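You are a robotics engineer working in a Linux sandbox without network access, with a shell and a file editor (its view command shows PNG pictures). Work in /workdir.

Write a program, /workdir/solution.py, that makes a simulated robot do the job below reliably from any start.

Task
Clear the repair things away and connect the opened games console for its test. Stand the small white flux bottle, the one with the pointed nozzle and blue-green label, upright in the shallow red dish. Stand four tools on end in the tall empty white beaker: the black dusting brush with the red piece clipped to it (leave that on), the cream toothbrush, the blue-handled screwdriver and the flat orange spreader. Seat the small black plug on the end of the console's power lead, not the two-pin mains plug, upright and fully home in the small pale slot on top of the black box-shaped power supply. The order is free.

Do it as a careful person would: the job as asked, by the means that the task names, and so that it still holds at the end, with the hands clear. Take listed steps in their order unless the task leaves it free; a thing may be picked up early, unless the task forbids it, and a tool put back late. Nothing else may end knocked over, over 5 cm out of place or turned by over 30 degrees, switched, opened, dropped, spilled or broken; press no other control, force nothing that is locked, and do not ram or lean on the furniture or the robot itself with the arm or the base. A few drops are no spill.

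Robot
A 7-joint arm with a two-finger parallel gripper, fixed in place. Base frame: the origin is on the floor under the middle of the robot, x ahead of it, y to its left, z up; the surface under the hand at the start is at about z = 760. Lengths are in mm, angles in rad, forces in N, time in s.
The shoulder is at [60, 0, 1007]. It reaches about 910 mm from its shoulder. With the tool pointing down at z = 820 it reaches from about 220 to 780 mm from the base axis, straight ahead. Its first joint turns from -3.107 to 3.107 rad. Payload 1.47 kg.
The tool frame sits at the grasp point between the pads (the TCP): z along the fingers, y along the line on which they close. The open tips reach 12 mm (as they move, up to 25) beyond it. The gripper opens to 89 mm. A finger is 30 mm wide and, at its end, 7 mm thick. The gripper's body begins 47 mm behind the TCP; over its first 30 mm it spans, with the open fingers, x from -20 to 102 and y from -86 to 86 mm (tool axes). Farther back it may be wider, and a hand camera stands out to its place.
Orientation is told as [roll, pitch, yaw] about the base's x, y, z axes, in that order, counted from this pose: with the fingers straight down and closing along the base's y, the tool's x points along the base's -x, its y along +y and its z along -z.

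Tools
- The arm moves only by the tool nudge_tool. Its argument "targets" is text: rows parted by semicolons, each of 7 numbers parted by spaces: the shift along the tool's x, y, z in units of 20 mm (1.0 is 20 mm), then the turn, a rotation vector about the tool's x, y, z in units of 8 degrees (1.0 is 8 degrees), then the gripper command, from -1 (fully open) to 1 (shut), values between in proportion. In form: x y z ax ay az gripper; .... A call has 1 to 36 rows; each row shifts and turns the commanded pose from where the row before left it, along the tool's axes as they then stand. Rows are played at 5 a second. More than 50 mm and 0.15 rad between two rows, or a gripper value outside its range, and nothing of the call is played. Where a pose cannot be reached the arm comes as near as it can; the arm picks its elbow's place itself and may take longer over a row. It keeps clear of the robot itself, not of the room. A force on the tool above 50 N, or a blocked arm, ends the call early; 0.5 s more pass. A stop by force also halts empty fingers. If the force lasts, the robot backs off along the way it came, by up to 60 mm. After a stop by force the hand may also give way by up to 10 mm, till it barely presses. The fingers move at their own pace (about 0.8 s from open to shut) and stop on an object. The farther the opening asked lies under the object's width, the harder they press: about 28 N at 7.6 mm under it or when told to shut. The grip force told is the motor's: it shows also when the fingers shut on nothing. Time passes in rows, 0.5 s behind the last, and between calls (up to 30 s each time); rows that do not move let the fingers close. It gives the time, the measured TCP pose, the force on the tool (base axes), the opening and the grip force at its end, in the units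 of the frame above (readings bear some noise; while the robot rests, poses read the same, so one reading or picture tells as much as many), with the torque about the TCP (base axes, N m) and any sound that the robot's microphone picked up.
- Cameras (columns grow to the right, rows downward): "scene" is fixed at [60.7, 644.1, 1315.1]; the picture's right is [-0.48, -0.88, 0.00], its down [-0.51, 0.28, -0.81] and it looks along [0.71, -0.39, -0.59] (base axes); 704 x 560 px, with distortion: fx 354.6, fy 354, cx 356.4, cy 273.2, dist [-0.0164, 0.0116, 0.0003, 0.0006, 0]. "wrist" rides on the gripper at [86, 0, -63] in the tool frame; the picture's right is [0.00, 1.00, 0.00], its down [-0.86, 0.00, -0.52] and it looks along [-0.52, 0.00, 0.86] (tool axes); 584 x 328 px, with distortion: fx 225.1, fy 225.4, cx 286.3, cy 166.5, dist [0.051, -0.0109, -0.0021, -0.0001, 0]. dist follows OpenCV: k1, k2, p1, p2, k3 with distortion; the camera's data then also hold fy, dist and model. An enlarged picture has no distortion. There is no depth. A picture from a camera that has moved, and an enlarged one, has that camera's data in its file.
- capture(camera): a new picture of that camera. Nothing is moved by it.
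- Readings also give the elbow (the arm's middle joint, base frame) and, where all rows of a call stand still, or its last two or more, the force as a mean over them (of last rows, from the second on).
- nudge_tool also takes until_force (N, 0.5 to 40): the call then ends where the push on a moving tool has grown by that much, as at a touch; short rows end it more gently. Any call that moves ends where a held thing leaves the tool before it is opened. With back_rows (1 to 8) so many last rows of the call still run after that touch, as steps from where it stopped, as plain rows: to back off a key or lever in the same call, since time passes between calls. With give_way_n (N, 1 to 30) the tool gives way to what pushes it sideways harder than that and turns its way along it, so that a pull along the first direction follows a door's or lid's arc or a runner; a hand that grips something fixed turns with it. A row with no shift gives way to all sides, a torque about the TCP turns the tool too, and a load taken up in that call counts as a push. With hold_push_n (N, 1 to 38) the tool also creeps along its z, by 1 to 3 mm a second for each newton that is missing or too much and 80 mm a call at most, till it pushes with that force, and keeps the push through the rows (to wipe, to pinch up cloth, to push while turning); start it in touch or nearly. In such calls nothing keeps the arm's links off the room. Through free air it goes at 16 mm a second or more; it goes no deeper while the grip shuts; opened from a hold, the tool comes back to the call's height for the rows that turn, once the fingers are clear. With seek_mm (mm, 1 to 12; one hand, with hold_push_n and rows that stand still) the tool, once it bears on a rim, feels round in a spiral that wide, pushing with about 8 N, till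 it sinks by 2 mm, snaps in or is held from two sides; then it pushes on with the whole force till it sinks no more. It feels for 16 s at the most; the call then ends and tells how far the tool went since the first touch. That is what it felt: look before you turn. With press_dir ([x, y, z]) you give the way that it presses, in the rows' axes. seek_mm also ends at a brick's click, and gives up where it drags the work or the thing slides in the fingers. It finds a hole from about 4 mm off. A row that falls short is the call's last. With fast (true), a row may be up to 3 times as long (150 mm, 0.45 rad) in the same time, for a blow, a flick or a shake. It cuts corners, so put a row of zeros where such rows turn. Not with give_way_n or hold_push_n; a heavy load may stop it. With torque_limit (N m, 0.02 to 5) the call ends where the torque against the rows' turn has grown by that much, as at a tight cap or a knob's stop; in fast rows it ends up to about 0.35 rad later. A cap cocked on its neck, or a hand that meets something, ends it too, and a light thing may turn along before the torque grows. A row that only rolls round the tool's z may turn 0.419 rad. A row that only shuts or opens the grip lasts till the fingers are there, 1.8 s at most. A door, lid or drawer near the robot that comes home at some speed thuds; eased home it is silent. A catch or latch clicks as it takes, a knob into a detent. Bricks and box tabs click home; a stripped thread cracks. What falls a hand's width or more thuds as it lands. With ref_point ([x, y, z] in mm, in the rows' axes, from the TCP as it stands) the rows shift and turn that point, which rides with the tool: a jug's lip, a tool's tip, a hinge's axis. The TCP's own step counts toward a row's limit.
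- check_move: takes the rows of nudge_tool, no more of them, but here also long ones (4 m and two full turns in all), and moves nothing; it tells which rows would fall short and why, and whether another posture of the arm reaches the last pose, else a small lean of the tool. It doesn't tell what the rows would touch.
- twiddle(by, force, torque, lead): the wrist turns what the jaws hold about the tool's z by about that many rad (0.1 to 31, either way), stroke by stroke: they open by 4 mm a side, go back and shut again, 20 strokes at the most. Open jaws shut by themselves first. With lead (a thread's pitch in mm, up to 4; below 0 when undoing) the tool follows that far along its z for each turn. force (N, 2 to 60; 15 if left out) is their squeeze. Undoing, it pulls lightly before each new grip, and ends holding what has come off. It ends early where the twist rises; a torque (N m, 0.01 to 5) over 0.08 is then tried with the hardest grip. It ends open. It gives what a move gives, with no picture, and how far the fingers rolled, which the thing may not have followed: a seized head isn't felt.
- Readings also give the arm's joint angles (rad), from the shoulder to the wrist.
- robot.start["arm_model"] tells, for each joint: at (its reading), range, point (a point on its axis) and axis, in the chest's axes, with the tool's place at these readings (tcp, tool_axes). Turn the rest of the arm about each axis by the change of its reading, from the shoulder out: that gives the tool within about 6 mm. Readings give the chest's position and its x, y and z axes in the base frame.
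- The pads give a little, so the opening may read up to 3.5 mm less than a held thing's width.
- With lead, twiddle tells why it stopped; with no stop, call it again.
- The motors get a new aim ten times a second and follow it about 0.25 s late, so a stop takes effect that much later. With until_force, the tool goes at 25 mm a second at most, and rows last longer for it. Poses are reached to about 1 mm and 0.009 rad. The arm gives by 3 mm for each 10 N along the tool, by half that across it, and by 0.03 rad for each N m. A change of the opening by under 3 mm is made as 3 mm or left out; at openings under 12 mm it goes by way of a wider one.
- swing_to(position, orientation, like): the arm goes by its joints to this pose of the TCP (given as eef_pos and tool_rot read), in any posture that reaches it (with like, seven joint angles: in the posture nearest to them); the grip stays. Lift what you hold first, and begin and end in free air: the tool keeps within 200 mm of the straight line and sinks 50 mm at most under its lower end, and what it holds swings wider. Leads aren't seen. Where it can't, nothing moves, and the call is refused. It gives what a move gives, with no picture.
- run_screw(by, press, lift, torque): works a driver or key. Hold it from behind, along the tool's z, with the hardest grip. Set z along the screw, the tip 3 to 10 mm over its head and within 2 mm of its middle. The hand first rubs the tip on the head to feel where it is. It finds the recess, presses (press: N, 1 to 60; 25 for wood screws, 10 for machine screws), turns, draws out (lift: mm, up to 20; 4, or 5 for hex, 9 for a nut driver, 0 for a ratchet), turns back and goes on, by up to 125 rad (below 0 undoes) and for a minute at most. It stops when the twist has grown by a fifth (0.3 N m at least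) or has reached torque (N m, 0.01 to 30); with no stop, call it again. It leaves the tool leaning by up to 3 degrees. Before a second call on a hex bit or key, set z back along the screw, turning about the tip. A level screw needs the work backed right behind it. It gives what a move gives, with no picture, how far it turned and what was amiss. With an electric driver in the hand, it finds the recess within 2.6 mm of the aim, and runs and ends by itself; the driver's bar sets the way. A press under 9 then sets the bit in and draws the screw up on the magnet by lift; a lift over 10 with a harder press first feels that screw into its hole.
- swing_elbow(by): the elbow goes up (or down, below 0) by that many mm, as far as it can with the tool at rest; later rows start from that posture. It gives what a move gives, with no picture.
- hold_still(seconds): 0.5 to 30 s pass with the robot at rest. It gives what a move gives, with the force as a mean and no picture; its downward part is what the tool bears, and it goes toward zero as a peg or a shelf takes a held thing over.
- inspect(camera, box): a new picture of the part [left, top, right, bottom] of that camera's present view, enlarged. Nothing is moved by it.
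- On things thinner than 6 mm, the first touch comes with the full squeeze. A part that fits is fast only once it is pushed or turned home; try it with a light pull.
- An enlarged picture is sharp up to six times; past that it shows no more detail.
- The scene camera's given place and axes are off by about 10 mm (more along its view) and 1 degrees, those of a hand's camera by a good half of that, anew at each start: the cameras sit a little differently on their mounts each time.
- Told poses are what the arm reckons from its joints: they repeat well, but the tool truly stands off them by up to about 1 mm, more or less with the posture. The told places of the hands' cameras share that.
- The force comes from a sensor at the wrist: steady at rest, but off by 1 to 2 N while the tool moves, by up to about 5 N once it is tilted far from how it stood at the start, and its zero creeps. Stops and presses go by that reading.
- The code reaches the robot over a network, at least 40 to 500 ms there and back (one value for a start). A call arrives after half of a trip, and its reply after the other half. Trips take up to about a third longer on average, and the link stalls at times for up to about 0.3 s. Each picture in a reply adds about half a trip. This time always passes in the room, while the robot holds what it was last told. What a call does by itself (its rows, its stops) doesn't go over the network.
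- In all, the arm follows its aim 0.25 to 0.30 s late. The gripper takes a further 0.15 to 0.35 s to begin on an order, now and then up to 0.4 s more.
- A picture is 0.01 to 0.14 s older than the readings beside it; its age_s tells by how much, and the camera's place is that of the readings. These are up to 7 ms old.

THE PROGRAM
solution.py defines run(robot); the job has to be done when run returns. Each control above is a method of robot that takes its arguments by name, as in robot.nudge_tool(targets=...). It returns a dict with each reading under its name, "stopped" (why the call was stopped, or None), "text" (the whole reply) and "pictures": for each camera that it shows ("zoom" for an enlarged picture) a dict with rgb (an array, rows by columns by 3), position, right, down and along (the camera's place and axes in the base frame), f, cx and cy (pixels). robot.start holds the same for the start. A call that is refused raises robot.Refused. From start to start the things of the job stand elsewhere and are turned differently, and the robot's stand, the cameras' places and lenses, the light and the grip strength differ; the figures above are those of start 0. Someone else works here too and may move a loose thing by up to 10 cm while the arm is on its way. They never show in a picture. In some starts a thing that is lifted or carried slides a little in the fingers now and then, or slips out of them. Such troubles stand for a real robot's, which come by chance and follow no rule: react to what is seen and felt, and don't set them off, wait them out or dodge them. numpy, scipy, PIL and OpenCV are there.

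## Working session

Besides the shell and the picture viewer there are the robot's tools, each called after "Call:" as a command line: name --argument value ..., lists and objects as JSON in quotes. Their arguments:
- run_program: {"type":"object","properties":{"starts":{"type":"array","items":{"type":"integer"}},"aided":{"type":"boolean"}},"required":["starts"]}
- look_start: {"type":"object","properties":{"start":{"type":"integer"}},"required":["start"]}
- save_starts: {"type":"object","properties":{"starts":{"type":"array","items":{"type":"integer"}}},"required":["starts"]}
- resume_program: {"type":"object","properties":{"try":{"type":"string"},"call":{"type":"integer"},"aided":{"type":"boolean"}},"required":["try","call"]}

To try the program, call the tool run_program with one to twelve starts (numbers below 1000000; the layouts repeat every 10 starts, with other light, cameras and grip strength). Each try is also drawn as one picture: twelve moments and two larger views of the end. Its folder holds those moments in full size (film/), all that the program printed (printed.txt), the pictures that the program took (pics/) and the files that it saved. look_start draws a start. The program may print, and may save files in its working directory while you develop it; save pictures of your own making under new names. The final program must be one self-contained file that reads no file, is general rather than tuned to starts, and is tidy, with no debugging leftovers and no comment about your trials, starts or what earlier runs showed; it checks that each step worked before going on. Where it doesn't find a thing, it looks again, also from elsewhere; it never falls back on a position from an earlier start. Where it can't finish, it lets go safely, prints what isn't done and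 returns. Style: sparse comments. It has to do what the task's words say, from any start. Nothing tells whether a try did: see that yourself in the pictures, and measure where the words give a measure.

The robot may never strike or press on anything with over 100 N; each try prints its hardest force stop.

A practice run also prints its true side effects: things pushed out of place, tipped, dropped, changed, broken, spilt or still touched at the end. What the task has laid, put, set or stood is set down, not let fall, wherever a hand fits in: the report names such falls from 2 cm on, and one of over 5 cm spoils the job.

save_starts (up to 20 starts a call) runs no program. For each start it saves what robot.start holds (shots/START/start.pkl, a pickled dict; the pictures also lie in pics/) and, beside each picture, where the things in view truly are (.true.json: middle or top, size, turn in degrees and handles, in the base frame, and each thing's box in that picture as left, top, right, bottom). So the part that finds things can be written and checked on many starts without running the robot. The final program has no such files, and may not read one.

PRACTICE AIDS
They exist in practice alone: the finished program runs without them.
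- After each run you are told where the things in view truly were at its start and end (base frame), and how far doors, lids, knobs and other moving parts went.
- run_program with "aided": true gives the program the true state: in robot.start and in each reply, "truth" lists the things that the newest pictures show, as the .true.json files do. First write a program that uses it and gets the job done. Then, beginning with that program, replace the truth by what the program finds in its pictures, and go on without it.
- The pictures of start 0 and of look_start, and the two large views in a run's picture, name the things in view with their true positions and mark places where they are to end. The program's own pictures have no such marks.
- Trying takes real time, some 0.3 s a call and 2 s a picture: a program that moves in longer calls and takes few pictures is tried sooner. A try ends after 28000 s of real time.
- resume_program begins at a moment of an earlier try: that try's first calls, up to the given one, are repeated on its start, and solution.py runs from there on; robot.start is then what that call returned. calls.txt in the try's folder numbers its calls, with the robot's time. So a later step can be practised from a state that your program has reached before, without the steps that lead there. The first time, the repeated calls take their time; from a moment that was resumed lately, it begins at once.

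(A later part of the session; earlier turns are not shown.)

View /workdir/v/m.png

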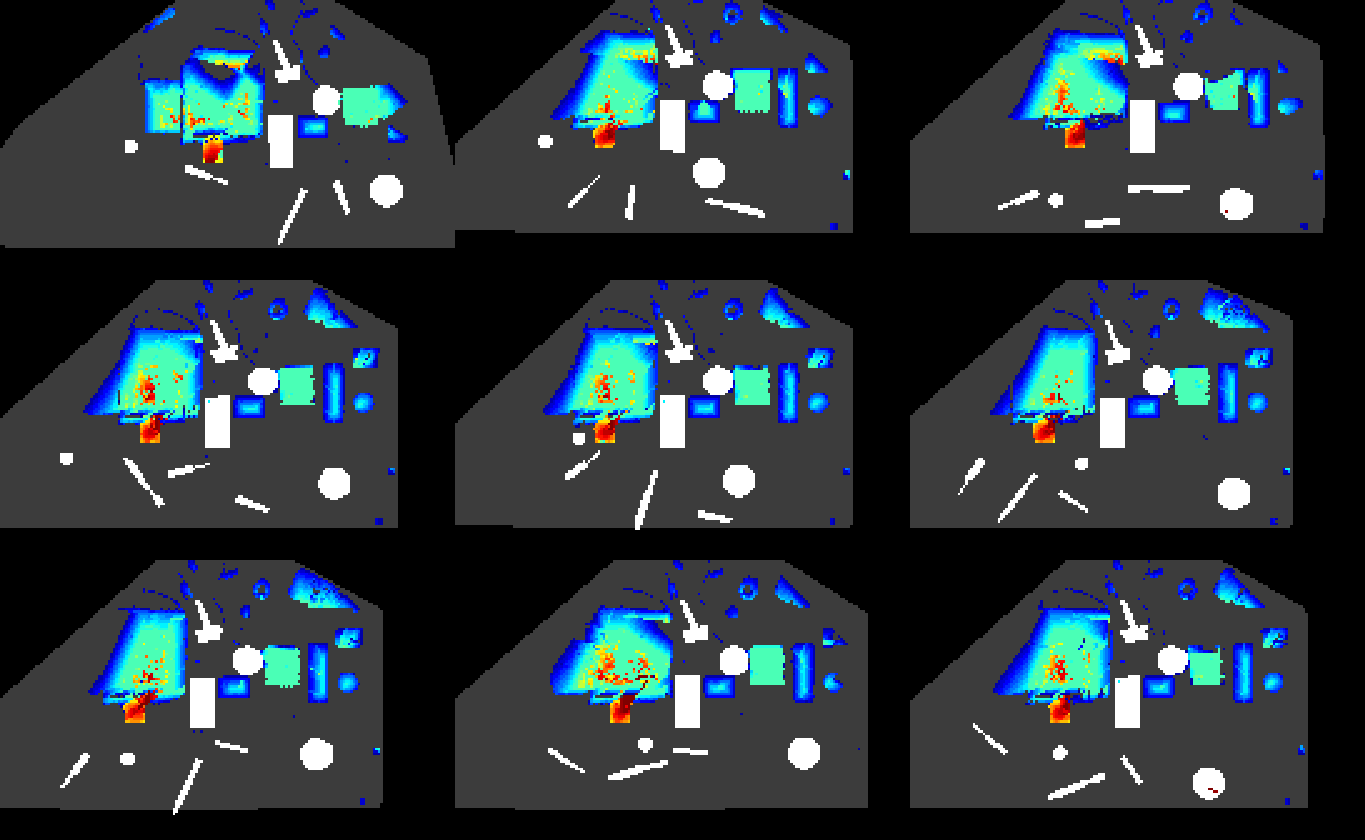

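```bash
cd /workdir; ls dev dev/src runs; cat dev/src/00_base.py dev/src/10_view.py
```

```text
dev:
exp_core.py
kin.py
lab.py
lib0.py
mont.py
rect.py
src
t1.py
t2.py
t3.py
t4.py
t5.py
t6.py
t7.py
t8.py
t9.py
tab.py

dev/src:
00_base.py
10_view.py
20_things.py
22_bench.py
24_arm.py

runs:
002_start4
003_start4
004_start4
005_start9
006_start4
007_start4
008_start4
009_start4
010_start4
011_start0
012_start0
013_start1
014_start1
014_start20
014_start22
014_start23
014_start24
014_start25
014_start26
014_start27
014_start28
014_start29
"""Stand the repair tools in the beaker and the flux bottle in the dish, and plug the console in.

Lengths are in mm and angles in rad. Places are in the base frame unless a name says otherwise.
"""
from dataclasses import dataclass, replace
from itertools import combinations, product

import cv2
import numpy as np
from scipy import ndimage
from scipy.optimize import least_squares
from scipy.spatial.transform import Rotation

DEG = np.pi / 180
UP = np.array([0., 0., 1.])
TABLE = 760.
SHOULDER = np.array([60., 0., 1007.])

OPEN = 89.
TOOL_DOWN = np.diag([-1., 1., -1.])
CAMERA = np.array([86., 0., -63.])
CAMERA_AXES = np.array([[0., 1., 0.], [-.8558, 0., -.5174], [-.5174, 0., .8558]]).T


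class Trouble(Exception):
    """A step did not work out."""


def unit(v):
    return v / np.linalg.norm(v, axis=-1, keepdims=True)


def heading(angle):
    return np.stack([np.cos(angle), np.sin(angle), np.zeros_like(angle, float)], -1)


def bearing(v):
    return np.arctan2(v[1], v[0])


def wrap(angle):
    return (angle + np.pi) % (2 * np.pi) - np.pi


def apart(a, b):
    return np.hypot(a[0] - b[0], a[1] - b[1])


def at_height(p, z):
    return np.array([p[0], p[1], z], float)


def turn(vector):
    return Rotation.from_rotvec(vector).as_matrix()


def turn_between(a, b):
    axis = np.cross(a, b)
    sine = np.linalg.norm(axis)
    return turn(axis / max(sine, 1e-9) * np.arctan2(sine, a @ b))


def hand(azimuth, tilt=0., roll=0.):
    """Tool axes with the camera on the side `azimuth` and the fingers tilted towards that side."""
    ahead = heading(azimuth)
    x = np.cos(tilt) * ahead + np.sin(tilt) * UP
    z = np.sin(tilt) * ahead - np.cos(tilt) * UP
    return turn(roll * ahead) @ np.stack([x, np.cross(z, x), z], 1)


def tip_reach(gap):
    """How far the finger tips stand beyond the TCP."""
    return np.sqrt(55 ** 2 - (35.5 - (OPEN - gap) / 2) ** 2) - 29.9


# ---------------------------------------------------------------- pictures

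WOOD = np.array([.33, .31])


def ramp(x, zero, one):
    return np.clip((x - zero) / (one - zero), 0, 1)


def band(x, low, high, soft):
    return ramp(x, low - soft, low + soft) * ramp(x, high + soft, high - soft)


# Colour classes over log(red / green), log(green / blue) and log brightness relative to the bench.
COLOURS = {
    'wood': lambda a, b, v: band(a, .21, .47, .03) * band(b - a, -.14, .1, .03) * ramp(v, .75, .55),
    'bench': lambda a, b, v: band(a, .25, .43, .03) * band(b - a, -.1, .04, .03),
    'grey': lambda a, b, v: band(a, -.15, .2, .07) * band(b - a, -.12, .2, .04),
    'pale': lambda a, b, v: band(a, -.1, .21, .05) * band(b - a, -.1, .2, .04) * ramp(v, -.35, .1),
    'cream': lambda a, b, v: band(a, -.05, .21, .04) * ramp(b - a, .11, .22) * ramp(v, 0, .4),
    'orange': lambda a, b, v: ramp(a, .27, .36) * ramp(b, .4, .52) * ramp(b - a, -.15, 0) * ramp(v, -.4, -.1),
    'red': lambda a, b, v: ramp(a, .2, .4) * ramp(b - a, -.12, -.28),
    'blue': lambda a, b, v: ramp(b, .05, -.2) * ramp(b - a, -.03, -.18),
    'teal': lambda a, b, v: ramp(a, -.05, -.3) * band(b, -.35, .2, .06),
    'label': lambda *tone: np.maximum(COLOURS['grey'](*tone), COLOURS['teal'](*tone)),
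    'black': lambda a, b, v: COLOURS['grey'](a, b, v) * ramp(v, .7, .2),
    'other': lambda *tone: 1 - COLOURS['wood'](*tone),
    'light': lambda a, b, v: v,
}


class View:
    """A picture with its camera, and with colours measured against the bench top."""

    def __init__(self, picture, tcp, axes, white=None):
        self.rgb = picture['rgb']
        self.focal = np.array([picture['f'], picture.get('fy', picture['f'])])
        self.centre = np.array([picture['cx'], picture['cy']])
        self.dist = np.array(picture.get('dist', np.zeros(5)), float)
        self.told_place = np.array(picture['position'], float)
        self.told_axes = np.array([picture[k] for k in ('right', 'down', 'along')], float).T
        self.tcp, self.tool = tcp, axes
        self.mount = axes @ CAMERA_AXES
        self.correct(np.zeros(6))
        self.clear = np.ones(self.rgb.shape[:2], np.uint8)
        self.maps = {}
        logs = np.log(cv2.GaussianBlur(self.rgb.astype(np.float32), (0, 0), .6) + 2)
        self.tone = np.stack([logs[..., 0] - logs[..., 1], logs[..., 1] - logs[..., 2], logs[..., 1]])
        self.white = self._white_balance(white)
        self.tone -= self.white[:, None, None].astype(np.float32)

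    def correct(self, error):
        self.place = self.told_place + self.mount @ error[:3]
        self.axes = turn(self.mount @ error[3:]) @ self.told_axes

    def cover(self, solids):
        """A mask of the picture that is 1 on these convex solids."""
        mask = np.zeros_like(self.clear)
        for corners in solids:
            cv2.fillConvexPoly(mask, cv2.convexHull(np.round(self.project(corners)).astype(np.int32)), 1)
        return mask

    def hide(self, solids):
        """Leave out what rides with the tool, given in its axes."""
        self.clear &= 1 - self.cover([self.tcp + corners @ self.tool.T for corners in solids])
        self.maps = {}

    def _white_balance(self, known):
        tone = self.tone[:, ::3, ::3].reshape(3, -1)
        chroma = WOOD if known is None else WOOD + known[:2]
        for radius in (.14, .1, .06, .06) if known is None else (.06,):
            near = np.hypot(tone[0] - chroma[0], tone[1] - chroma[1]) < radius
            if near.mean() < .08:
                return np.array([0, 0, np.median(tone[2])]) if known is None else known
            chroma = np.median(tone[:2, near], axis=1)
        return np.append(chroma - WOOD if known is None else known[:2], np.median(tone[2, near]))

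    def project(self, points, distort=True):
        local = (points - self.place) @ self.axes
        depth = np.maximum(local[..., 2], 1)
        x, y = local[..., 0] / depth, local[..., 1] / depth
        if distort and self.dist.any():
            k1, k2, p1, p2, k3 = self.dist
            r = np.minimum(x * x + y * y, 3)
            x, y = (x * k + 2 * p1 * x * y + p2 * (r + 2 * x * x),
                    y * k + 2 * p2 * x * y + p1 * (r + 2 * y * y))
        return np.clip(np.stack([x, y], -1) * self.focal + self.centre, -1e4, 1e4)

    def sight(self, pixels):
        """Directions of pixels in the camera's axes."""
        flat = ((np.reshape(pixels, (-1, 1, 2)) - self.centre) / self.focal).astype(float)
        flat = cv2.undistortPoints(flat, np.eye(3), self.dist)[:, 0]
        return unit(np.column_stack([flat, np.ones(len(flat))]))

    def colour(self, name):
        if name not in self.maps:
            self.maps[name] = np.where(self.clear > 0, COLOURS[name](*self.tone), np.nan).astype(np.float32)
        return self.maps[name]

    def sample(self, name, points):
        """A colour class at these points, NaN where the picture does not show them."""
        pixels = self.project(points).astype(np.float32)
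        count = pixels.size // 2
        rows = np.resize(pixels, (-(-count // 500), 500, 2))
        values = cv2.remap(self.colour(name), rows, None, cv2.INTER_LINEAR, borderValue=np.nan)
        return values.ravel()[:count].reshape(pixels.shape[:-1])

    def outline(self, corners, count=48):
        """Points along the silhouette of a convex solid, and the outward directions there."""
        pixels = self.project(corners, distort=False)
        order = cv2.convexHull(pixels.astype(np.float32), returnPoints=False)[:, 0]
        order = np.append(order, order[0])
        lengths = np.linalg.norm(np.diff(pixels[order], axis=0), axis=1) + 1e-6
        places = np.interp((np.arange(count) + .5) / count * lengths.sum(),
                           np.append(0, np.cumsum(lengths)), np.arange(len(order)))
        edge = places.astype(int)
        along = corners[order[edge + 1]] - corners[order[edge]]
        points = corners[order[edge]] + along * (places - edge)[:, None]
        outward = unit(np.cross(along, points - self.place) + 1e-9)
        return points, outward * np.sign((outward * (points - corners.mean(0))).sum())


def finger_solids(gap, margin=3.):
    tip = tip_reach(gap) + margin
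    section = ((-margin, tip), (9 + margin, tip), (-margin, -42), (26 + margin, -32))
    return [np.array([(x, side * (gap / 2 + y), z) for x in (-15 - margin, 15 + margin) for y, z in section])
            for side in (-1, 1)]


def camera_error(views):
    """Shift and turn of the hand camera on its mount, from features that overlapping views share."""
    sift, matcher = cv2.SIFT_create(2500, contrastThreshold=.015), cv2.BFMatcher()
    features = []
    for view in views:
        grey = cv2.cvtColor(view.rgb, cv2.COLOR_RGB2GRAY)
        keys, codes = sift.detectAndCompute(grey, view.clear)
        features.append((view.sight(np.array([k.pt for k in keys]) - .25), codes))
    pairs = []
    for i, j in combinations(range(len(views)), 2):
        found = matcher.knnMatch(features[i][1], features[j][1], 2)
        found = np.array([(m.queryIdx, m.trainIdx) for m, n in found if m.distance < .8 * n.distance])
        if len(found) > 5:
            pairs.append((views[i], views[j], features[i][0][found[:, 0]], features[j][0][found[:, 1]]))

    def crossings(error):
        for view in views:
            view.correct(error)
        misses, heights = [], []
        for one, other, a, b in pairs:
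            a, b, base = a @ one.axes.T, b @ other.axes.T, other.place - one.place
            normal = np.cross(a, b)
            square = (normal ** 2).sum(1) + 1e-9
            misses.append(normal @ base / np.sqrt(square))
            heights.append(one.place[2] + a[:, 2] * (np.cross(base, b) * normal).sum(1) / square - TABLE)
        return np.concatenate(misses), np.concatenate(heights)

    error = np.zeros(6)
    for limit in (20, 8, 3, 2):
        miss, height = crossings(error)
        good = (np.abs(miss) < limit) & (height > -30) & (height < 180)
        level = np.median(height[good & (height < 2 * limit)])
        flat = good & (np.abs(height - level) < limit + 1)

        def residuals(e):
            m, h = crossings(e)
            return np.concatenate([m[good], h[flat] / 2, e[:3] / 5, e[3:] / .01])
        error = least_squares(residuals, error, loss='soft_l1', f_scale=.7, x_scale=[1] * 3 + [.002] * 3).x
    crossings(error)
    return error
```

```bash
cd /workdir; cat dev/src/20_things.py dev/src/22_bench.py
```

```text
# ---------------------------------------------------------------- things

def box(x0, x1, half_width, z0, z1):
    return np.array(list(product((x0, x1), (-half_width, half_width), (z0, z1))), float)


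def drum(*rings, x=0.):
    """An upright round solid from (radius, height) pairs."""
    circle = heading(np.arange(0, 360, 10) * DEG)
    return np.concatenate([circle * radius + [x, 0, z] for radius, z in rings])


def rod(z, *rings):
    """A lying round solid from (x, y, radius) triples."""
    circle = np.roll(heading(np.arange(0, 360, 30) * DEG), 1, axis=1)
    return np.concatenate([circle * radius + [x, y, z] for x, y, radius in rings])


@dataclass(eq=False)
class Shape:
    """Convex parts as (colour, weight, corners), over the bench top; the first is the one searched for."""
    name: str
    parts: list
    round: bool = False
    least: float = .45

    def balls(self):
        """Spheres (x, y, z, radius) that roughly fill it."""
        balls = []
        for _, _, corners in self.parts:
            low, high = corners.min(0), corners.max(0)
            radius = np.sort(high - low)[1] / 2
            reach = np.maximum((high - low) / 2 - radius, 0)
            count = int(reach.max() / 6) + 2
            balls += [(*((low + high) / 2 + reach * s), radius) for s in np.linspace(-1, 1, count)]
        return np.array(balls)


@dataclass(eq=False)
class Sighting:
    shape: Shape
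    place: np.ndarray
    yaw: float = 0.
    score: float = 0.

    def point(self, local):
        return self.place + np.asarray(local, float) @ turn(UP * self.yaw).T


BEAKER_RADIUS, BEAKER_HEIGHT, BEAKER_FLOOR = 47.5, 130., 4.
DISH_FLOOR = 4.
SUPPLY_HEIGHT, SOCKET = 48., np.array([61.5, 0., 48.])

BEAKER = Shape('beaker', [('grey', 1, drum((43, 0), (BEAKER_RADIUS, BEAKER_HEIGHT)))], True)
DISH = Shape('dish', [('red', 1, drum((31, 0), (40, 11), (43, 19)))], True)
BOTTLE = Shape('flux bottle', [('label', 2, drum((17.5, 0), (17.5, 72), (13, 80), (12, 96))),
                               ('pale', 1, drum((17.5, 62), (17.5, 72), (12, 96), (2.5, 117)))], True)
SPREADER = Shape('spreader', [('orange', 2, box(-62.5, 37.5, 5.3, 0, 8.5)),
                              ('orange', 1, box(37.5, 62.5, 7.5, 0, 1.5))])
SCREWDRIVER = Shape('screwdriver', [('blue', 2, rod(7.5, (-65.5, 0, 5), (-60, 0, 7.5), (8, 0, 7))),
                                    ('other', 1, rod(7.5, (10.5, 0, 2), (65.5, 0, 1.5)))])
TOOTHBRUSH = Shape('toothbrush', [('cream', 2, rod(6, (-28, 0, 4.5), (-10, 0, 7), (65, 0, 7.5), (94, 0, 3.5))),
                                  ('cream', .5, rod(5, (-60, 0, 3.6), (-28, 0, 3.6))),
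                                  ('grey', 1, box(-94, -66, 7, 7, 15))])
BRUSH = Shape('brush', [('red', 2, box(-33, -4.5, 33.5, 3, 16)),
                        ('grey', 1, box(-4.5, 4.5, 38.5, 1, 18)),
                        ('black', .5, rod(9, (5, -1, 7.5), (21, 0, 7.5), (48, 10, 7.5))),
                        ('black', .5, rod(9, (48, 10, 7.5), (98, 20, 4)))])
SUPPLY = Shape('power supply', [('grey', 1, box(-78, 78, 35, 0, SUPPLY_HEIGHT)),
                                ('light', .5, drum((6, SUPPLY_HEIGHT), x=SOCKET[0]))])
PLUG = Shape('plug', [('black', 1, np.vstack([drum((5.4, 12), (5.4, 21)), rod(16, (21.6, 0, 3))])),
                      ('black', 1, drum((5.4, 2), (5.4, 21)))])


def mean_seen(values, axis, unseen=0.):
    seen = np.isfinite(values)
    count = seen.sum(axis)
    return np.where(count > 0, np.where(seen, values, 0).sum(axis) / np.maximum(count, 1), unseen)


def agreement(sighting, views, moves, margin):
    """For each small move (x, y, z, yaw): how much more the parts have their colours inside than outside."""
    turns = turn(np.outer(moves[:, 3], UP))
    total = np.zeros(len(moves))
    for colour, weight, corners in sighting.shape.parts:
        depth = np.sort(np.ptp(corners, axis=0))[:2].max() / 2 * .7
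        steps = []
        for view in views:
            points, outward = view.outline(sighting.point(corners))
            pixel = np.linalg.norm(points[0] - view.place) / view.focal[0]
            near = max(margin, pixel)
            offsets = np.array([-min(3 * near, depth), -min(near, depth / 1.5), 1.3 * near, 3 * near])
            probes = (points + offsets[:, None, None] * outward - sighting.place).reshape(-1, 3)
            probes = probes @ turns.transpose(0, 2, 1) + (sighting.place + moves[:, :3])[:, None]
            values = view.sample(colour, probes).reshape(len(moves), 4, -1)
            steps.append((values[:, :2].sum(1) - values[:, 2:].sum(1)) / 2)
        steps = np.hstack(steps)
        total += weight * np.nansum(steps, 1) / np.maximum(np.isfinite(steps).sum(1), 34)
    return total / sum(part[1] for part in sighting.shape.parts)


def refine(sighting, views, steps, rising=False):
    """Pattern search on the place and yaw, and with `rising` on the height too."""
    shape, three = sighting.shape, (0, -1, 1)
    size = max(np.abs(corners[:, :2]).max() for _, _, corners in shape.parts)
    pattern = np.array(list(product(three, three, three if rising else [0], [0] if shape.round else three)), float)
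    pattern[:, 3] *= 1.5 / size
    for step in steps:
        for _ in range(4):
            scores = agreement(sighting, views, pattern * step, step)
            best = scores.argmax()
            move = pattern[best] * step
            sighting = Sighting(shape, sighting.place + move[:3], sighting.yaw + move[3], scores[best])
            if best == 0:
                break
    return sighting


def guesses(shape, views, low, high, count):
    """The likeliest places and yaws of a shape's first part within a patch of the bench."""
    colour, _, corners = shape.parts[0]
    extent = np.ptp(corners[:, :2], axis=0)
    cell = np.clip(extent.min() / 4, 2, 6)
    middle = at_height((corners.min(0) + corners.max(0)) / 2, .75 * corners[:, 2].max())
    x, y = np.meshgrid(np.arange(low[0], high[0], cell), np.arange(low[1], high[1], cell), indexing='ij')
    grid = np.stack([x, y, np.full_like(x, TABLE + middle[2])], -1)
    values = np.array([view.sample(colour, grid) for view in views])
    image = (np.nansum(values, 0) / (np.isfinite(values).sum(0) + .5)).astype(np.float32)
    half = int(extent.max() * .6 / cell) + 5
    yaws = np.arange(0, np.pi, 4 if shape.round else min(extent.min() / extent.max(), .25))
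    responses = []
    for yaw in yaws:
        inside = np.zeros((2 * half + 1,) * 2, np.uint8)
        flat = ((corners - middle) @ turn(UP * yaw).T)[:, 1::-1] / cell + half
        cv2.fillConvexPoly(inside, cv2.convexHull(np.round(flat).astype(np.int32)), 1)
        around = cv2.dilate(inside, np.ones((9, 9))) - cv2.dilate(inside, np.ones((3, 3)))
        responses.append(cv2.filter2D(image, -1, inside / inside.sum() - around / around.sum()))
    best, which = np.max(responses, 0), np.argmax(responses, 0)
    peaks = np.argwhere((best == ndimage.maximum_filter(best, half)) & (best > .12))
    peaks = sorted(map(tuple, peaks), key=lambda at: -best[at])[:count]
    return [Sighting(shape, at_height(grid[at] - turn(UP * yaw) @ middle, TABLE), yaw) for at in peaks
            for yaw in yaws[which[at]] + np.array([0] if shape.round else [0, np.pi])]


def find(shape, views, near=None, within=130., count=5):
    """The best sighting of a shape, anywhere on the bench or near a place; None if there is no good one."""
    low, high = ((150, -500), (1020, 950)) if near is None else (near[:2] - within - 70, near[:2] + within + 70)
    found = [refine(guess, views, (3, 1.5)) for guess in guesses(shape, views, low, high, count)]
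    found = [s for s in found if 140 < apart(s.place, SHOULDER) < 950
             and (near is None or apart(s.place, near) < within)]
    if not found:
        return None
    best = refine(max(found, key=lambda s: s.score), views, (.8, .3))
    return best if best.score > shape.least else None


# ---------------------------------------------------------------- room on the bench

class Bench:
    """Where the things of the job are, and how high everything else stands."""
    CELL = 8.
    CORNER = np.array([120., -500., TABLE + CELL / 2])
    SIZE = (112, 182, 28)
    LOW_CLUTTER = 90.

    def __init__(self):
        self.things = {}
        self.heights = np.zeros(self.SIZE[:2], np.float32)
        self.inset = np.zeros(self.SIZE[:2], np.float32)
        self.beaker_top = BEAKER_HEIGHT
        self.field = np.full(self.SIZE, 200.)
        self.hollow = None

    def carve(self, views):
        """Space is free wherever a camera sees the wood through it. Only pale things can be tall."""
        grid = self.CORNER + np.moveaxis(np.indices(self.SIZE), 0, -1) * self.CELL
        wood, solid, pale = np.zeros((3, *self.SIZE), np.float32)
        for view in views:
            known = view.cover([seen.point(corners) for seen in self.things.values()
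                                for _, _, corners in seen.shape.parts])
            view.maps['bare'] = cv2.erode(np.nan_to_num(view.colour('wood')), np.ones((3, 3)))
            view.maps['clutter'] = view.colour('other') * (1 - cv2.dilate(known, np.ones((9, 9))))
            wood += view.sample('bare', grid) > .6
            clutter = view.sample('clutter', grid) > .5
            solid += clutter
            pale += clutter & (view.sample('pale', grid) > .5)
        levels = (np.arange(self.SIZE[2]) + 1) * self.CELL
        filled = np.cumprod(wood == 0, axis=2) * (solid >= 2) * ((levels <= self.LOW_CLUTTER) | (pale >= .75 * solid))
        even = mean_seen(np.array([view.sample('bench', grid[:, :, 0]) for view in views]), 0) > .45
        patches, _ = ndimage.label(ndimage.binary_opening(even, np.ones((4, 4))))
        bare = np.argwhere((patches > 0) & (np.bincount(patches.ravel())[patches] > 120))
        top = np.zeros(self.SIZE[:2], np.uint8)
        if len(bare) > 3:
            cv2.fillConvexPoly(top, cv2.convexHull(bare[:, ::-1].astype(np.int32)), 1)
        self.inset = (ndimage.distance_transform_edt(top) - ndimage.distance_transform_edt(1 - top)) * self.CELL
        self.heights = (filled * levels).max(2).astype(np.float32) * (self.inset > self.CELL)

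    def regard(self, but=None, open_beaker=False):
        """Prepare distances to everything but the thing being handled."""
        heights = self.heights.copy()
        self.hollow = self.things[BEAKER].place if open_beaker else None
        for shape, seen in self.things.items():
            if shape is not but and not (shape is BEAKER and open_beaker):
                for _, _, corners in shape.parts:
                    corners = seen.point(corners)
                    cells = np.round((corners - self.CORNER)[:, 1::-1] / self.CELL).astype(np.int32)
                    top = self.beaker_top if shape is BEAKER else corners[:, 2].max() - TABLE
                    part = cv2.fillConvexPoly(np.zeros_like(heights), cv2.convexHull(cells), float(top))
                    heights = np.maximum(heights, part)
        levels = (np.arange(self.SIZE[2]) + .5) * self.CELL
        self.field = ndimage.distance_transform_edt(levels > heights[..., None], self.CELL) - self.CELL / 2

    def _lookup(self, values, points):
        cells = np.moveaxis((points - self.CORNER) / self.CELL, -1, 0)
        return ndimage.map_coordinates(values, cells[:values.ndim], order=1, mode='nearest')

    def distance(self, points):
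        beyond = np.maximum(points[..., 2] - TABLE - self.SIZE[2] * self.CELL, 0)
        distance = self._lookup(self.field, points) + .8 * beyond
        if self.hollow is not None:
            off = points - self.hollow
            wall = np.hypot(np.hypot(off[..., 0], off[..., 1]) - BEAKER_RADIUS + 1.5,
                            np.maximum(off[..., 2] - BEAKER_HEIGHT + 1.5, 0))
            distance = np.minimum(distance, wall - 1.5)
        return distance

    def from_edge(self, points):
        """How far inside the bench top's edge these points lie."""
        return self._lookup(self.inset, points)
```

```bash
cd /workdir; cat dev/src/24_arm.py; cat dev/lab.py
```

```text
# ---------------------------------------------------------------- arm

class Chain:
    """Kinematics of the arm for many postures at once, from the model that the robot tells."""

    def __init__(self, start):
        model, chest = start['arm_model'], np.array(start['chest axes'], float)
        self.at = np.array(model['at'])
        self.low, self.high = np.array(model['range']).T + [[.07], [-.07]]
        self.low[3] = .45
        self.points = np.array(model['point']) @ chest + start['chest position']
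        self.axes = unit(np.array(model['axis']) @ chest)
        self.tcp = np.array(model['tcp']) @ chest + start['chest position']
        self.tool = Rotation.from_matrix((np.array(model['tool_axes']) @ chest).T).as_matrix()

    def forward(self, q):
        """TCP, tool axes, and a point on each joint's axis with its direction."""
        q = np.atleast_2d(q) - self.at
        rot, shift = np.tile(np.eye(3), (len(q), 1, 1)), np.zeros((len(q), 3))
        points, axes = np.empty((2, len(q), 7, 3))
        for j in range(7):
            points[:, j], axes[:, j] = rot @ self.points[j] + shift, rot @ self.axes[j]
            cross, angle = np.cross(np.eye(3), self.axes[j]), q[:, j, None, None]
            rot = rot @ (np.eye(3) + np.sin(angle) * cross + (1 - np.cos(angle)) * (cross @ cross))
            shift = points[:, j] - rot @ self.points[j]
        return rot @ self.tcp + shift, rot @ self.tool, points, axes

    def seed(self, p, axes, flipped):
        """Rough elbow-up postures, with the wrist bent one way or the other."""
        wrist = p - 247 * axes[:, :, 2] - SHOULDER
        radius = np.hypot(wrist[:, 0], wrist[:, 1])
        q = np.zeros((len(p), 7))
        q[:, 0] = np.arctan2(wrist[:, 1], wrist[:, 0])
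        q[:, 1] = np.interp(radius, [150, 400, 600, 720], [-.6, .1, .7, 1.2]) - wrist[:, 2] / 900
        q[:, 3] = np.interp(radius, [150, 400, 600, 720], [2.6, 1.8, 1.2, .6])
        q[:, 5] = np.pi / 2
        _, tool, _, joint_axes = self.forward(q)
        across, forearm, fingers = tool[:, :, 2], joint_axes[:, 4], axes[:, :, 2]
        q[:, 4] = np.arctan2((np.cross(across, fingers) * forearm).sum(1), (across * fingers).sum(1))
        q[:, 5] = np.arccos(np.clip((forearm * fingers).sum(1), -1, 1))
        if flipped:
            q[:, 4], q[:, 5] = wrap(q[:, 4] + np.pi), -q[:, 5]
        rest = self.forward(q)[1].transpose(0, 2, 1) @ axes
        q[:, 6] = np.arctan2(rest[:, 1, 0] - rest[:, 0, 1], rest[:, 0, 0] + rest[:, 1, 1])
        return np.clip(q, self.low, self.high)

    def solve(self, p, axes, q, rounds=28):
        """Postures near q for these poses, as near as they can be reached, and whether they are."""
        for i in range(rounds):
            tcp, tool, points, joint_axes = self.forward(q)
            twist = Rotation.from_matrix(axes @ tool.transpose(0, 2, 1)).as_rotvec()
            error = np.hstack([(p - tcp) / 300, twist])
            jacobian = np.concatenate([np.cross(joint_axes, tcp[:, None] - points) / 300, joint_axes], 2)
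            pull = -q * [0, 0, .3, 0, 0, 0, 0] * (i < rounds - 8)
            left = error - np.einsum('nji,nj->ni', jacobian, pull)
            damping = (5e-4 + .1 * (error ** 2).sum(1))[:, None, None] * np.eye(6)
            weights = np.linalg.solve(jacobian.transpose(0, 2, 1) @ jacobian + damping, left[..., None])
            step = pull + (jacobian @ weights)[..., 0]
            q = np.clip(q + step / np.maximum(1, np.abs(step).max(1) / .35)[:, None], self.low, self.high)
        return q, np.abs(error).max(1) < .004


HAND_BALLS = np.array([(0, -25, -72, 27), (0, 25, -72, 27), (0, -20, -115, 36), (0, 20, -115, 36),
                       (0, 0, -160, 48), (0, 0, -205, 48), (0, 0, -247, 50), (-50, 0, -105, 27),
                       (86, -9, -63, 24), (86, 9, -63, 24), (58, 0, -100, 20)], float)


def finger_balls(gap):
    tip = tip_reach(gap)
    profile = ((11, 3.5, tip - 4, 4), (9, 5, tip - 13, 6), (7, 8, tip - 24, 8), (4, 12, tip - 42, 12), (0, 22, -45, 19))
    return np.array([(front * x, side * (gap / 2 + y), z, radius)
                     for x, y, z, radius in profile for front in (-1, 1) for side in (-1, 1)])


def to_segment(points, a, b):
    share = np.clip(((points - a) * (b - a)).sum(-1) / ((b - a) ** 2).sum(-1), 0, 1)
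    return np.linalg.norm(points - a - share[..., None] * (b - a), axis=-1)


@dataclass(eq=False)
class Option:
    """A pose to go to in a straight line from `p + hover`."""
    p: np.ndarray
    axes: np.ndarray
    hover: np.ndarray
    cost: float = 0.
    note: object = None
    posture: np.ndarray = None


class Arm:
    def __init__(self, robot, bench):
        self.robot, self.bench = robot, bench
        self.chain = Chain(robot.start)
        self.lens = robot.start['pictures']['wrist']
        self.other_camera = np.array(robot.start['pictures']['scene']['position'], float)
        self.mount_error, self.white = np.zeros(6), None
        self.opening = OPEN
        self.load = None
        self._read(robot.start)

    def _read(self, reply):
        if 'eef_pos' in reply:
            self.p = np.array(reply['eef_pos'], float)
            self.axes = Rotation.from_euler('xyz', reply['tool_rot']).as_matrix() @ TOOL_DOWN
            self.q = np.array(reply['joint angles'], float)
            self.gap = reply['finger_gap']
            self.force = np.array(reply['wrist_force'], float)

    def call(self, control, **arguments):
        try:
            reply = getattr(self.robot, control)(**arguments)
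        except self.robot.Refused as refusal:
            raise Trouble(f'the robot refused {control}: {refusal}') from None
        self._read(reply)
        if self.load is not None and self.gap < self.load.grip.width / 3:
            lost, self.load = self.load, None
            raise Trouble(f'the {lost.shape.name} slipped out of the fingers')
        return reply

    def _targets(self, rows):
        command = np.clip(1 - 2 * self.opening / OPEN, -1, 1)
        return '; '.join(' '.join(f'{value:.4f}' for value in (*row, command)) for row in rows)

    def _line(self, p, axes, step):
        twist = Rotation.from_matrix(self.axes.T @ axes).as_rotvec()
        count = np.ceil(max(np.linalg.norm(p - self.p) / step, np.linalg.norm(twist) / .14))
        count = int(np.clip(count, 1, 36))
        return self._targets([(*((p - self.p) @ self.axes @ turn(twist * i / count) / count / 20),
                               *(twist / count / (8 * DEG))) for i in range(count)])

    def can_move(self, p, axes):
        return not self.call('check_move', targets=self._line(p, axes, 25)).get('would fall short')

    def move(self, p, axes=None, step=25., force=None):
        """Go in a straight line, with `force` only as far as a touch."""
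        guard = {} if force is None else {'until_force': force}
        reply = self.call('nudge_tool', targets=self._line(p, self.axes if axes is None else axes, step), **guard)
        if reply['stopped'] and force is None:
            raise Trouble(f'a move was stopped: {reply["stopped"]}')
        return reply

    def set_fingers(self, opening):
        self.opening = opening
        self.call('nudge_tool', targets=self._targets(np.zeros((2, 6))))

    def swing(self, q):
        p, axes = (value[0] for value in self.chain.forward(q)[:2])
        angles = Rotation.from_matrix(axes @ TOOL_DOWN).as_euler('xyz')
        reply = self.call('swing_to', position=p.tolist(), orientation=angles.tolist(), like=q.tolist())
        if reply['stopped']:
            raise Trouble(f'a swing was stopped: {reply["stopped"]}')

    def look(self, at=None, span=None):
        """A picture from the hand, enlarged to `span` mm around a place if one is given."""
        if at is None:
            picture = self.call('capture', camera='wrist')['pictures']['wrist']
        else:
            local = (at - self.p - self.axes @ CAMERA) @ self.axes @ CAMERA_AXES - self.mount_error[:3]
            size = np.array(self.lens['rgb'].shape[1::-1])
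            half = size / 2 * np.clip(span / local[2] * self.lens['f'] / size[1], 1 / 6, 1)
            middle = local[:2] / local[2] * self.lens['f'] + [self.lens['cx'], self.lens['cy']]
            middle = np.clip(middle, half, size - half)
            frame = [int(value) for value in (*(middle - half), *(middle + half))]
            picture = self.call('inspect', camera='wrist', box=frame)['pictures']['zoom']
        view = View(picture, self.p, self.axes, self.white)
        view.correct(self.mount_error)
        view.hide(finger_solids(self.gap, 4 if self.white is None else 1.5))
        return view

    def room(self, q, gap, load=None):
        """Least distance of the arm from anything. The fingers need less of it, so theirs counts threefold."""
        p, axes, joints, joint_axes = self.chain.forward(q)

        def placed(balls):
            return p[:, None] + balls[:, :3] @ axes.transpose(0, 2, 1), balls[:, 3]

        def beside(centres, radii):
            return np.minimum(self.bench.distance(centres), centres[..., 2] - TABLE) - radii

        fine, fine_radii = placed(finger_balls(gap) if load is None else np.vstack([finger_balls(gap), load]))
        body, body_radii = placed(HAND_BALLS)
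        forearm = joints[:, 4, None] - joint_axes[:, 4, None] * np.array([0., 60, 130, 200, 270, 340])[:, None]
        near_robot = np.concatenate([body, fine], 1)
        own = np.minimum(to_segment(near_robot, at_height(SHOULDER, TABLE - 50), SHOULDER),
                         to_segment(near_robot, SHOULDER, joints[:, 3, None])) - 85
        return np.hstack([3 * (self.bench.distance(fine) - fine_radii), beside(body, body_radii),
                          beside(forearm, np.array([70, 75, 60, 55, 55, 60])),
                          own - np.append(body_radii, fine_radii)]).min(1)

    def rank(self, options, gap, load=None):
        """The options that can be reached, with the cost of tight room and awkward postures added; best first."""
        ranked = []
        if options:
            p, axes, hover = (np.array([getattr(o, name) for o in options]) for name in ('p', 'axes', 'hover'))
            for flipped in (False, True):
                end, reached = self.chain.solve(p, axes, self.chain.seed(p, axes, flipped))
                start, above = self.chain.solve(p + hover, axes, end, 16)
                keep = np.flatnonzero(reached & above & (np.abs(end - start).max(1) < 1.1))
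                if not len(keep):
                    continue
                path = np.linspace(start[keep], end[keep], 5)
                room = self.room(path.reshape(-1, 7), gap, load).reshape(5, -1).min(0)
                slack = np.minimum(path - self.chain.low, self.chain.high - path).min((0, 2))
                costs = (ramp(room, 24, -76) * 9) ** 2 + 1.5 * ramp(slack, .25, 0) + ramp(path[..., 1].min(0), -.8, -1.2)
                costs += ramp(np.abs(end - start)[keep].max(1), .5, 1.1) + 1.5 * ramp(np.abs(end[keep, 4]), 1.9, 3)
                costs += .08 * np.abs(start[keep] - self.q).max(1)
                ranked += [replace(options[i], cost=options[i].cost + cost, posture=start[i])
                           for i, cost in zip(keep, costs)]
        return sorted(ranked, key=lambda option: option.cost)

    def _route(self, goal, lift, straight):
        """Postures from here to the goal: up, across and down again."""
        (here, there), _, _, _ = self.chain.forward(np.array([self.q, goal]))
        count = int(np.ceil(max(np.abs(goal - self.q)[:6].max() / .8, abs(goal[6] - self.q[6]) / 1.6, .1)))
        q = np.linspace(self.q, goal, count + 1)
        p, axes, _, _ = self.chain.forward(q)
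        line = np.linspace(here, there, count + 1)
        p = line if straight else np.column_stack([p[:, :2], line[:, 2]])
        if lift is not None:
            p[:, 2] = max(here[2], there[2]) + lift
        stops = [self.q]
        for stop in [*self.chain.solve(p, axes, q, 8)[0], goal]:
            if np.abs(stop - stops[-1]).max() > .03:
                stops.append(stop)
        return np.array(stops if len(stops) > 1 else [self.q, goal])

    def travel(self, goal):
        """Swing to a posture by the lowest route that has room, keeping a load over the bench."""
        load = None if self.load is None else self.load.balls()
        best = None
        for lift, straight in product((None, 0, 50, 100, 160), (True, False)):
            stops = self._route(goal, lift, straight)
            path = np.vstack([np.linspace(a, b, 14) for a, b in zip(stops, stops[1:])])
            room = self.room(path, self.gap, load)
            p, axes, _, _ = self.chain.forward(path)
            from_ends = np.minimum(*(np.linalg.norm(p - p[i], axis=1) / 3 + room[i] for i in (0, -1)))
            cost = np.maximum(np.minimum(from_ends, 45) - 5 - room, 0).max() + len(stops) + (lift or 0) / 25
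            if load is not None:
                cost += np.maximum(50 - self.bench.from_edge(p + axes @ load[:, :3].mean(0)), 0).max() / 8
            if best is None or cost < best[0]:
                best = cost, stops
        for stop in best[1][1:]:
            self.swing(stop)

    def approach(self, ranked, limit=12.):
        """Go to the hover pose of the best option from which the robot can go on."""
        failed = []
        for option in ranked:
            if option.cost > limit or len(failed) > 3:
                break
            if any(np.abs(option.posture - posture).max() < .3 for posture in failed):
                continue
            try:
                self.travel(option.posture)
                if not option.hover.any() or self.can_move(option.p, option.axes):
                    return option
            except Trouble as trouble:
                if 'refused' not in str(trouble):
                    raise
            failed.append(option.posture)
        raise Trouble('no clear way there')
import glob,pickle,time,sys,os
for f in sorted(glob.glob('/workdir/dev/src/[0-2]*.py')): exec(compile(open(f).read(),f,'exec'))
np.set_printoptions(precision=2,suppress=True,linewidth=170)
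def LV(f,gap=89,white=None):
    d=pickle.load(open(f+'.pkl','rb')); v=View(d,d['tcp'],d['R'],white); v.hide(finger_solids(d.get('gap',gap))); return v
def survey(d,cal=True):
    V=[LV(f'{d}/s{i}') for i in range(7)]
    if cal:
        if not os.path.exists(d+'/cal.npy'): np.save(d+'/cal.npy',camera_error(V))
        e=np.load(d+'/cal.npy')
        for v in V: v.correct(e)
    return V
def TR(d): return pickle.load(open(d+'/truth.pkl','rb'))
DIRS=sorted(glob.glob('/workdir/runs/014_*'))
PAL={'wood':(30,50,80),'grey':(110,110,110),'pale':(255,255,255),'cream':(120,255,255),'orange':(0,140,255),'red':(0,0,255),'blue':(255,0,0),'teal':(200,200,0)}
def classes(v):
    im=np.zeros(v.rgb.shape,float)
    for k,c in PAL.items():
        w=np.nan_to_num(v.colour(k))[...,None]; im=im*(1-w)+w*np.array(c)
    im[v.clear==0]=im[v.clear==0]*.3+(60,0,60)
    return im.astype(np.uint8)
def tile(ims,nc,out):
    H=max(i.shape[0] for i in ims); W=max(i.shape[1] for i in ims); M=np.zeros((-(-len(ims)//nc)*H,nc*W,3),np.uint8)
    for k,i in enumerate(ims): M[k//nc*H:k//nc*H+i.shape[0],k%nc*W:k%nc*W+i.shape[1]]=i if i.ndim==3 else i[...,None]
    cv2.imwrite(out,M)
def truth_of(shape,T):
    g=lambda n,k='centre':at_height(T[n][k],TABLE)
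    y=lambda n,o=0:(T[n]['yaw']+o)*DEG
    m={'beaker':'water beaker','flux bottle':'flux bottle','spreader':'paste spreader','screwdriver':'torx screwdriver','toothbrush':'toothbrush'}
    if shape.name in m: return Sighting(shape,g(m[shape.name]),0 if shape.round else y(m[shape.name]))
    if shape.name=='dish': return Sighting(shape,g('screw dish_top','top'))
    if shape.name=='brush': a=y('dusting brush',90); return Sighting(shape,g('dusting brush')+turn(UP*a)@[-31.9,-3,0],a)
    if shape.name=='power supply': return Sighting(shape,g('console power supply'),y('console power supply',180))
    if shape.name=='plug': a=y('console lead plug',180); return Sighting(shape,g('console lead plug')-heading(a)*8.1,a)
def err(s,t): 
    if s is None: return 'NONE'
    d=turn(-UP*t.yaw)@(s.place-t.place); return '%5.1f %5.1f %4.0f %.2f'%(d[0],d[1],wrap(s.yaw-t.yaw)/DEG,s.score)
```

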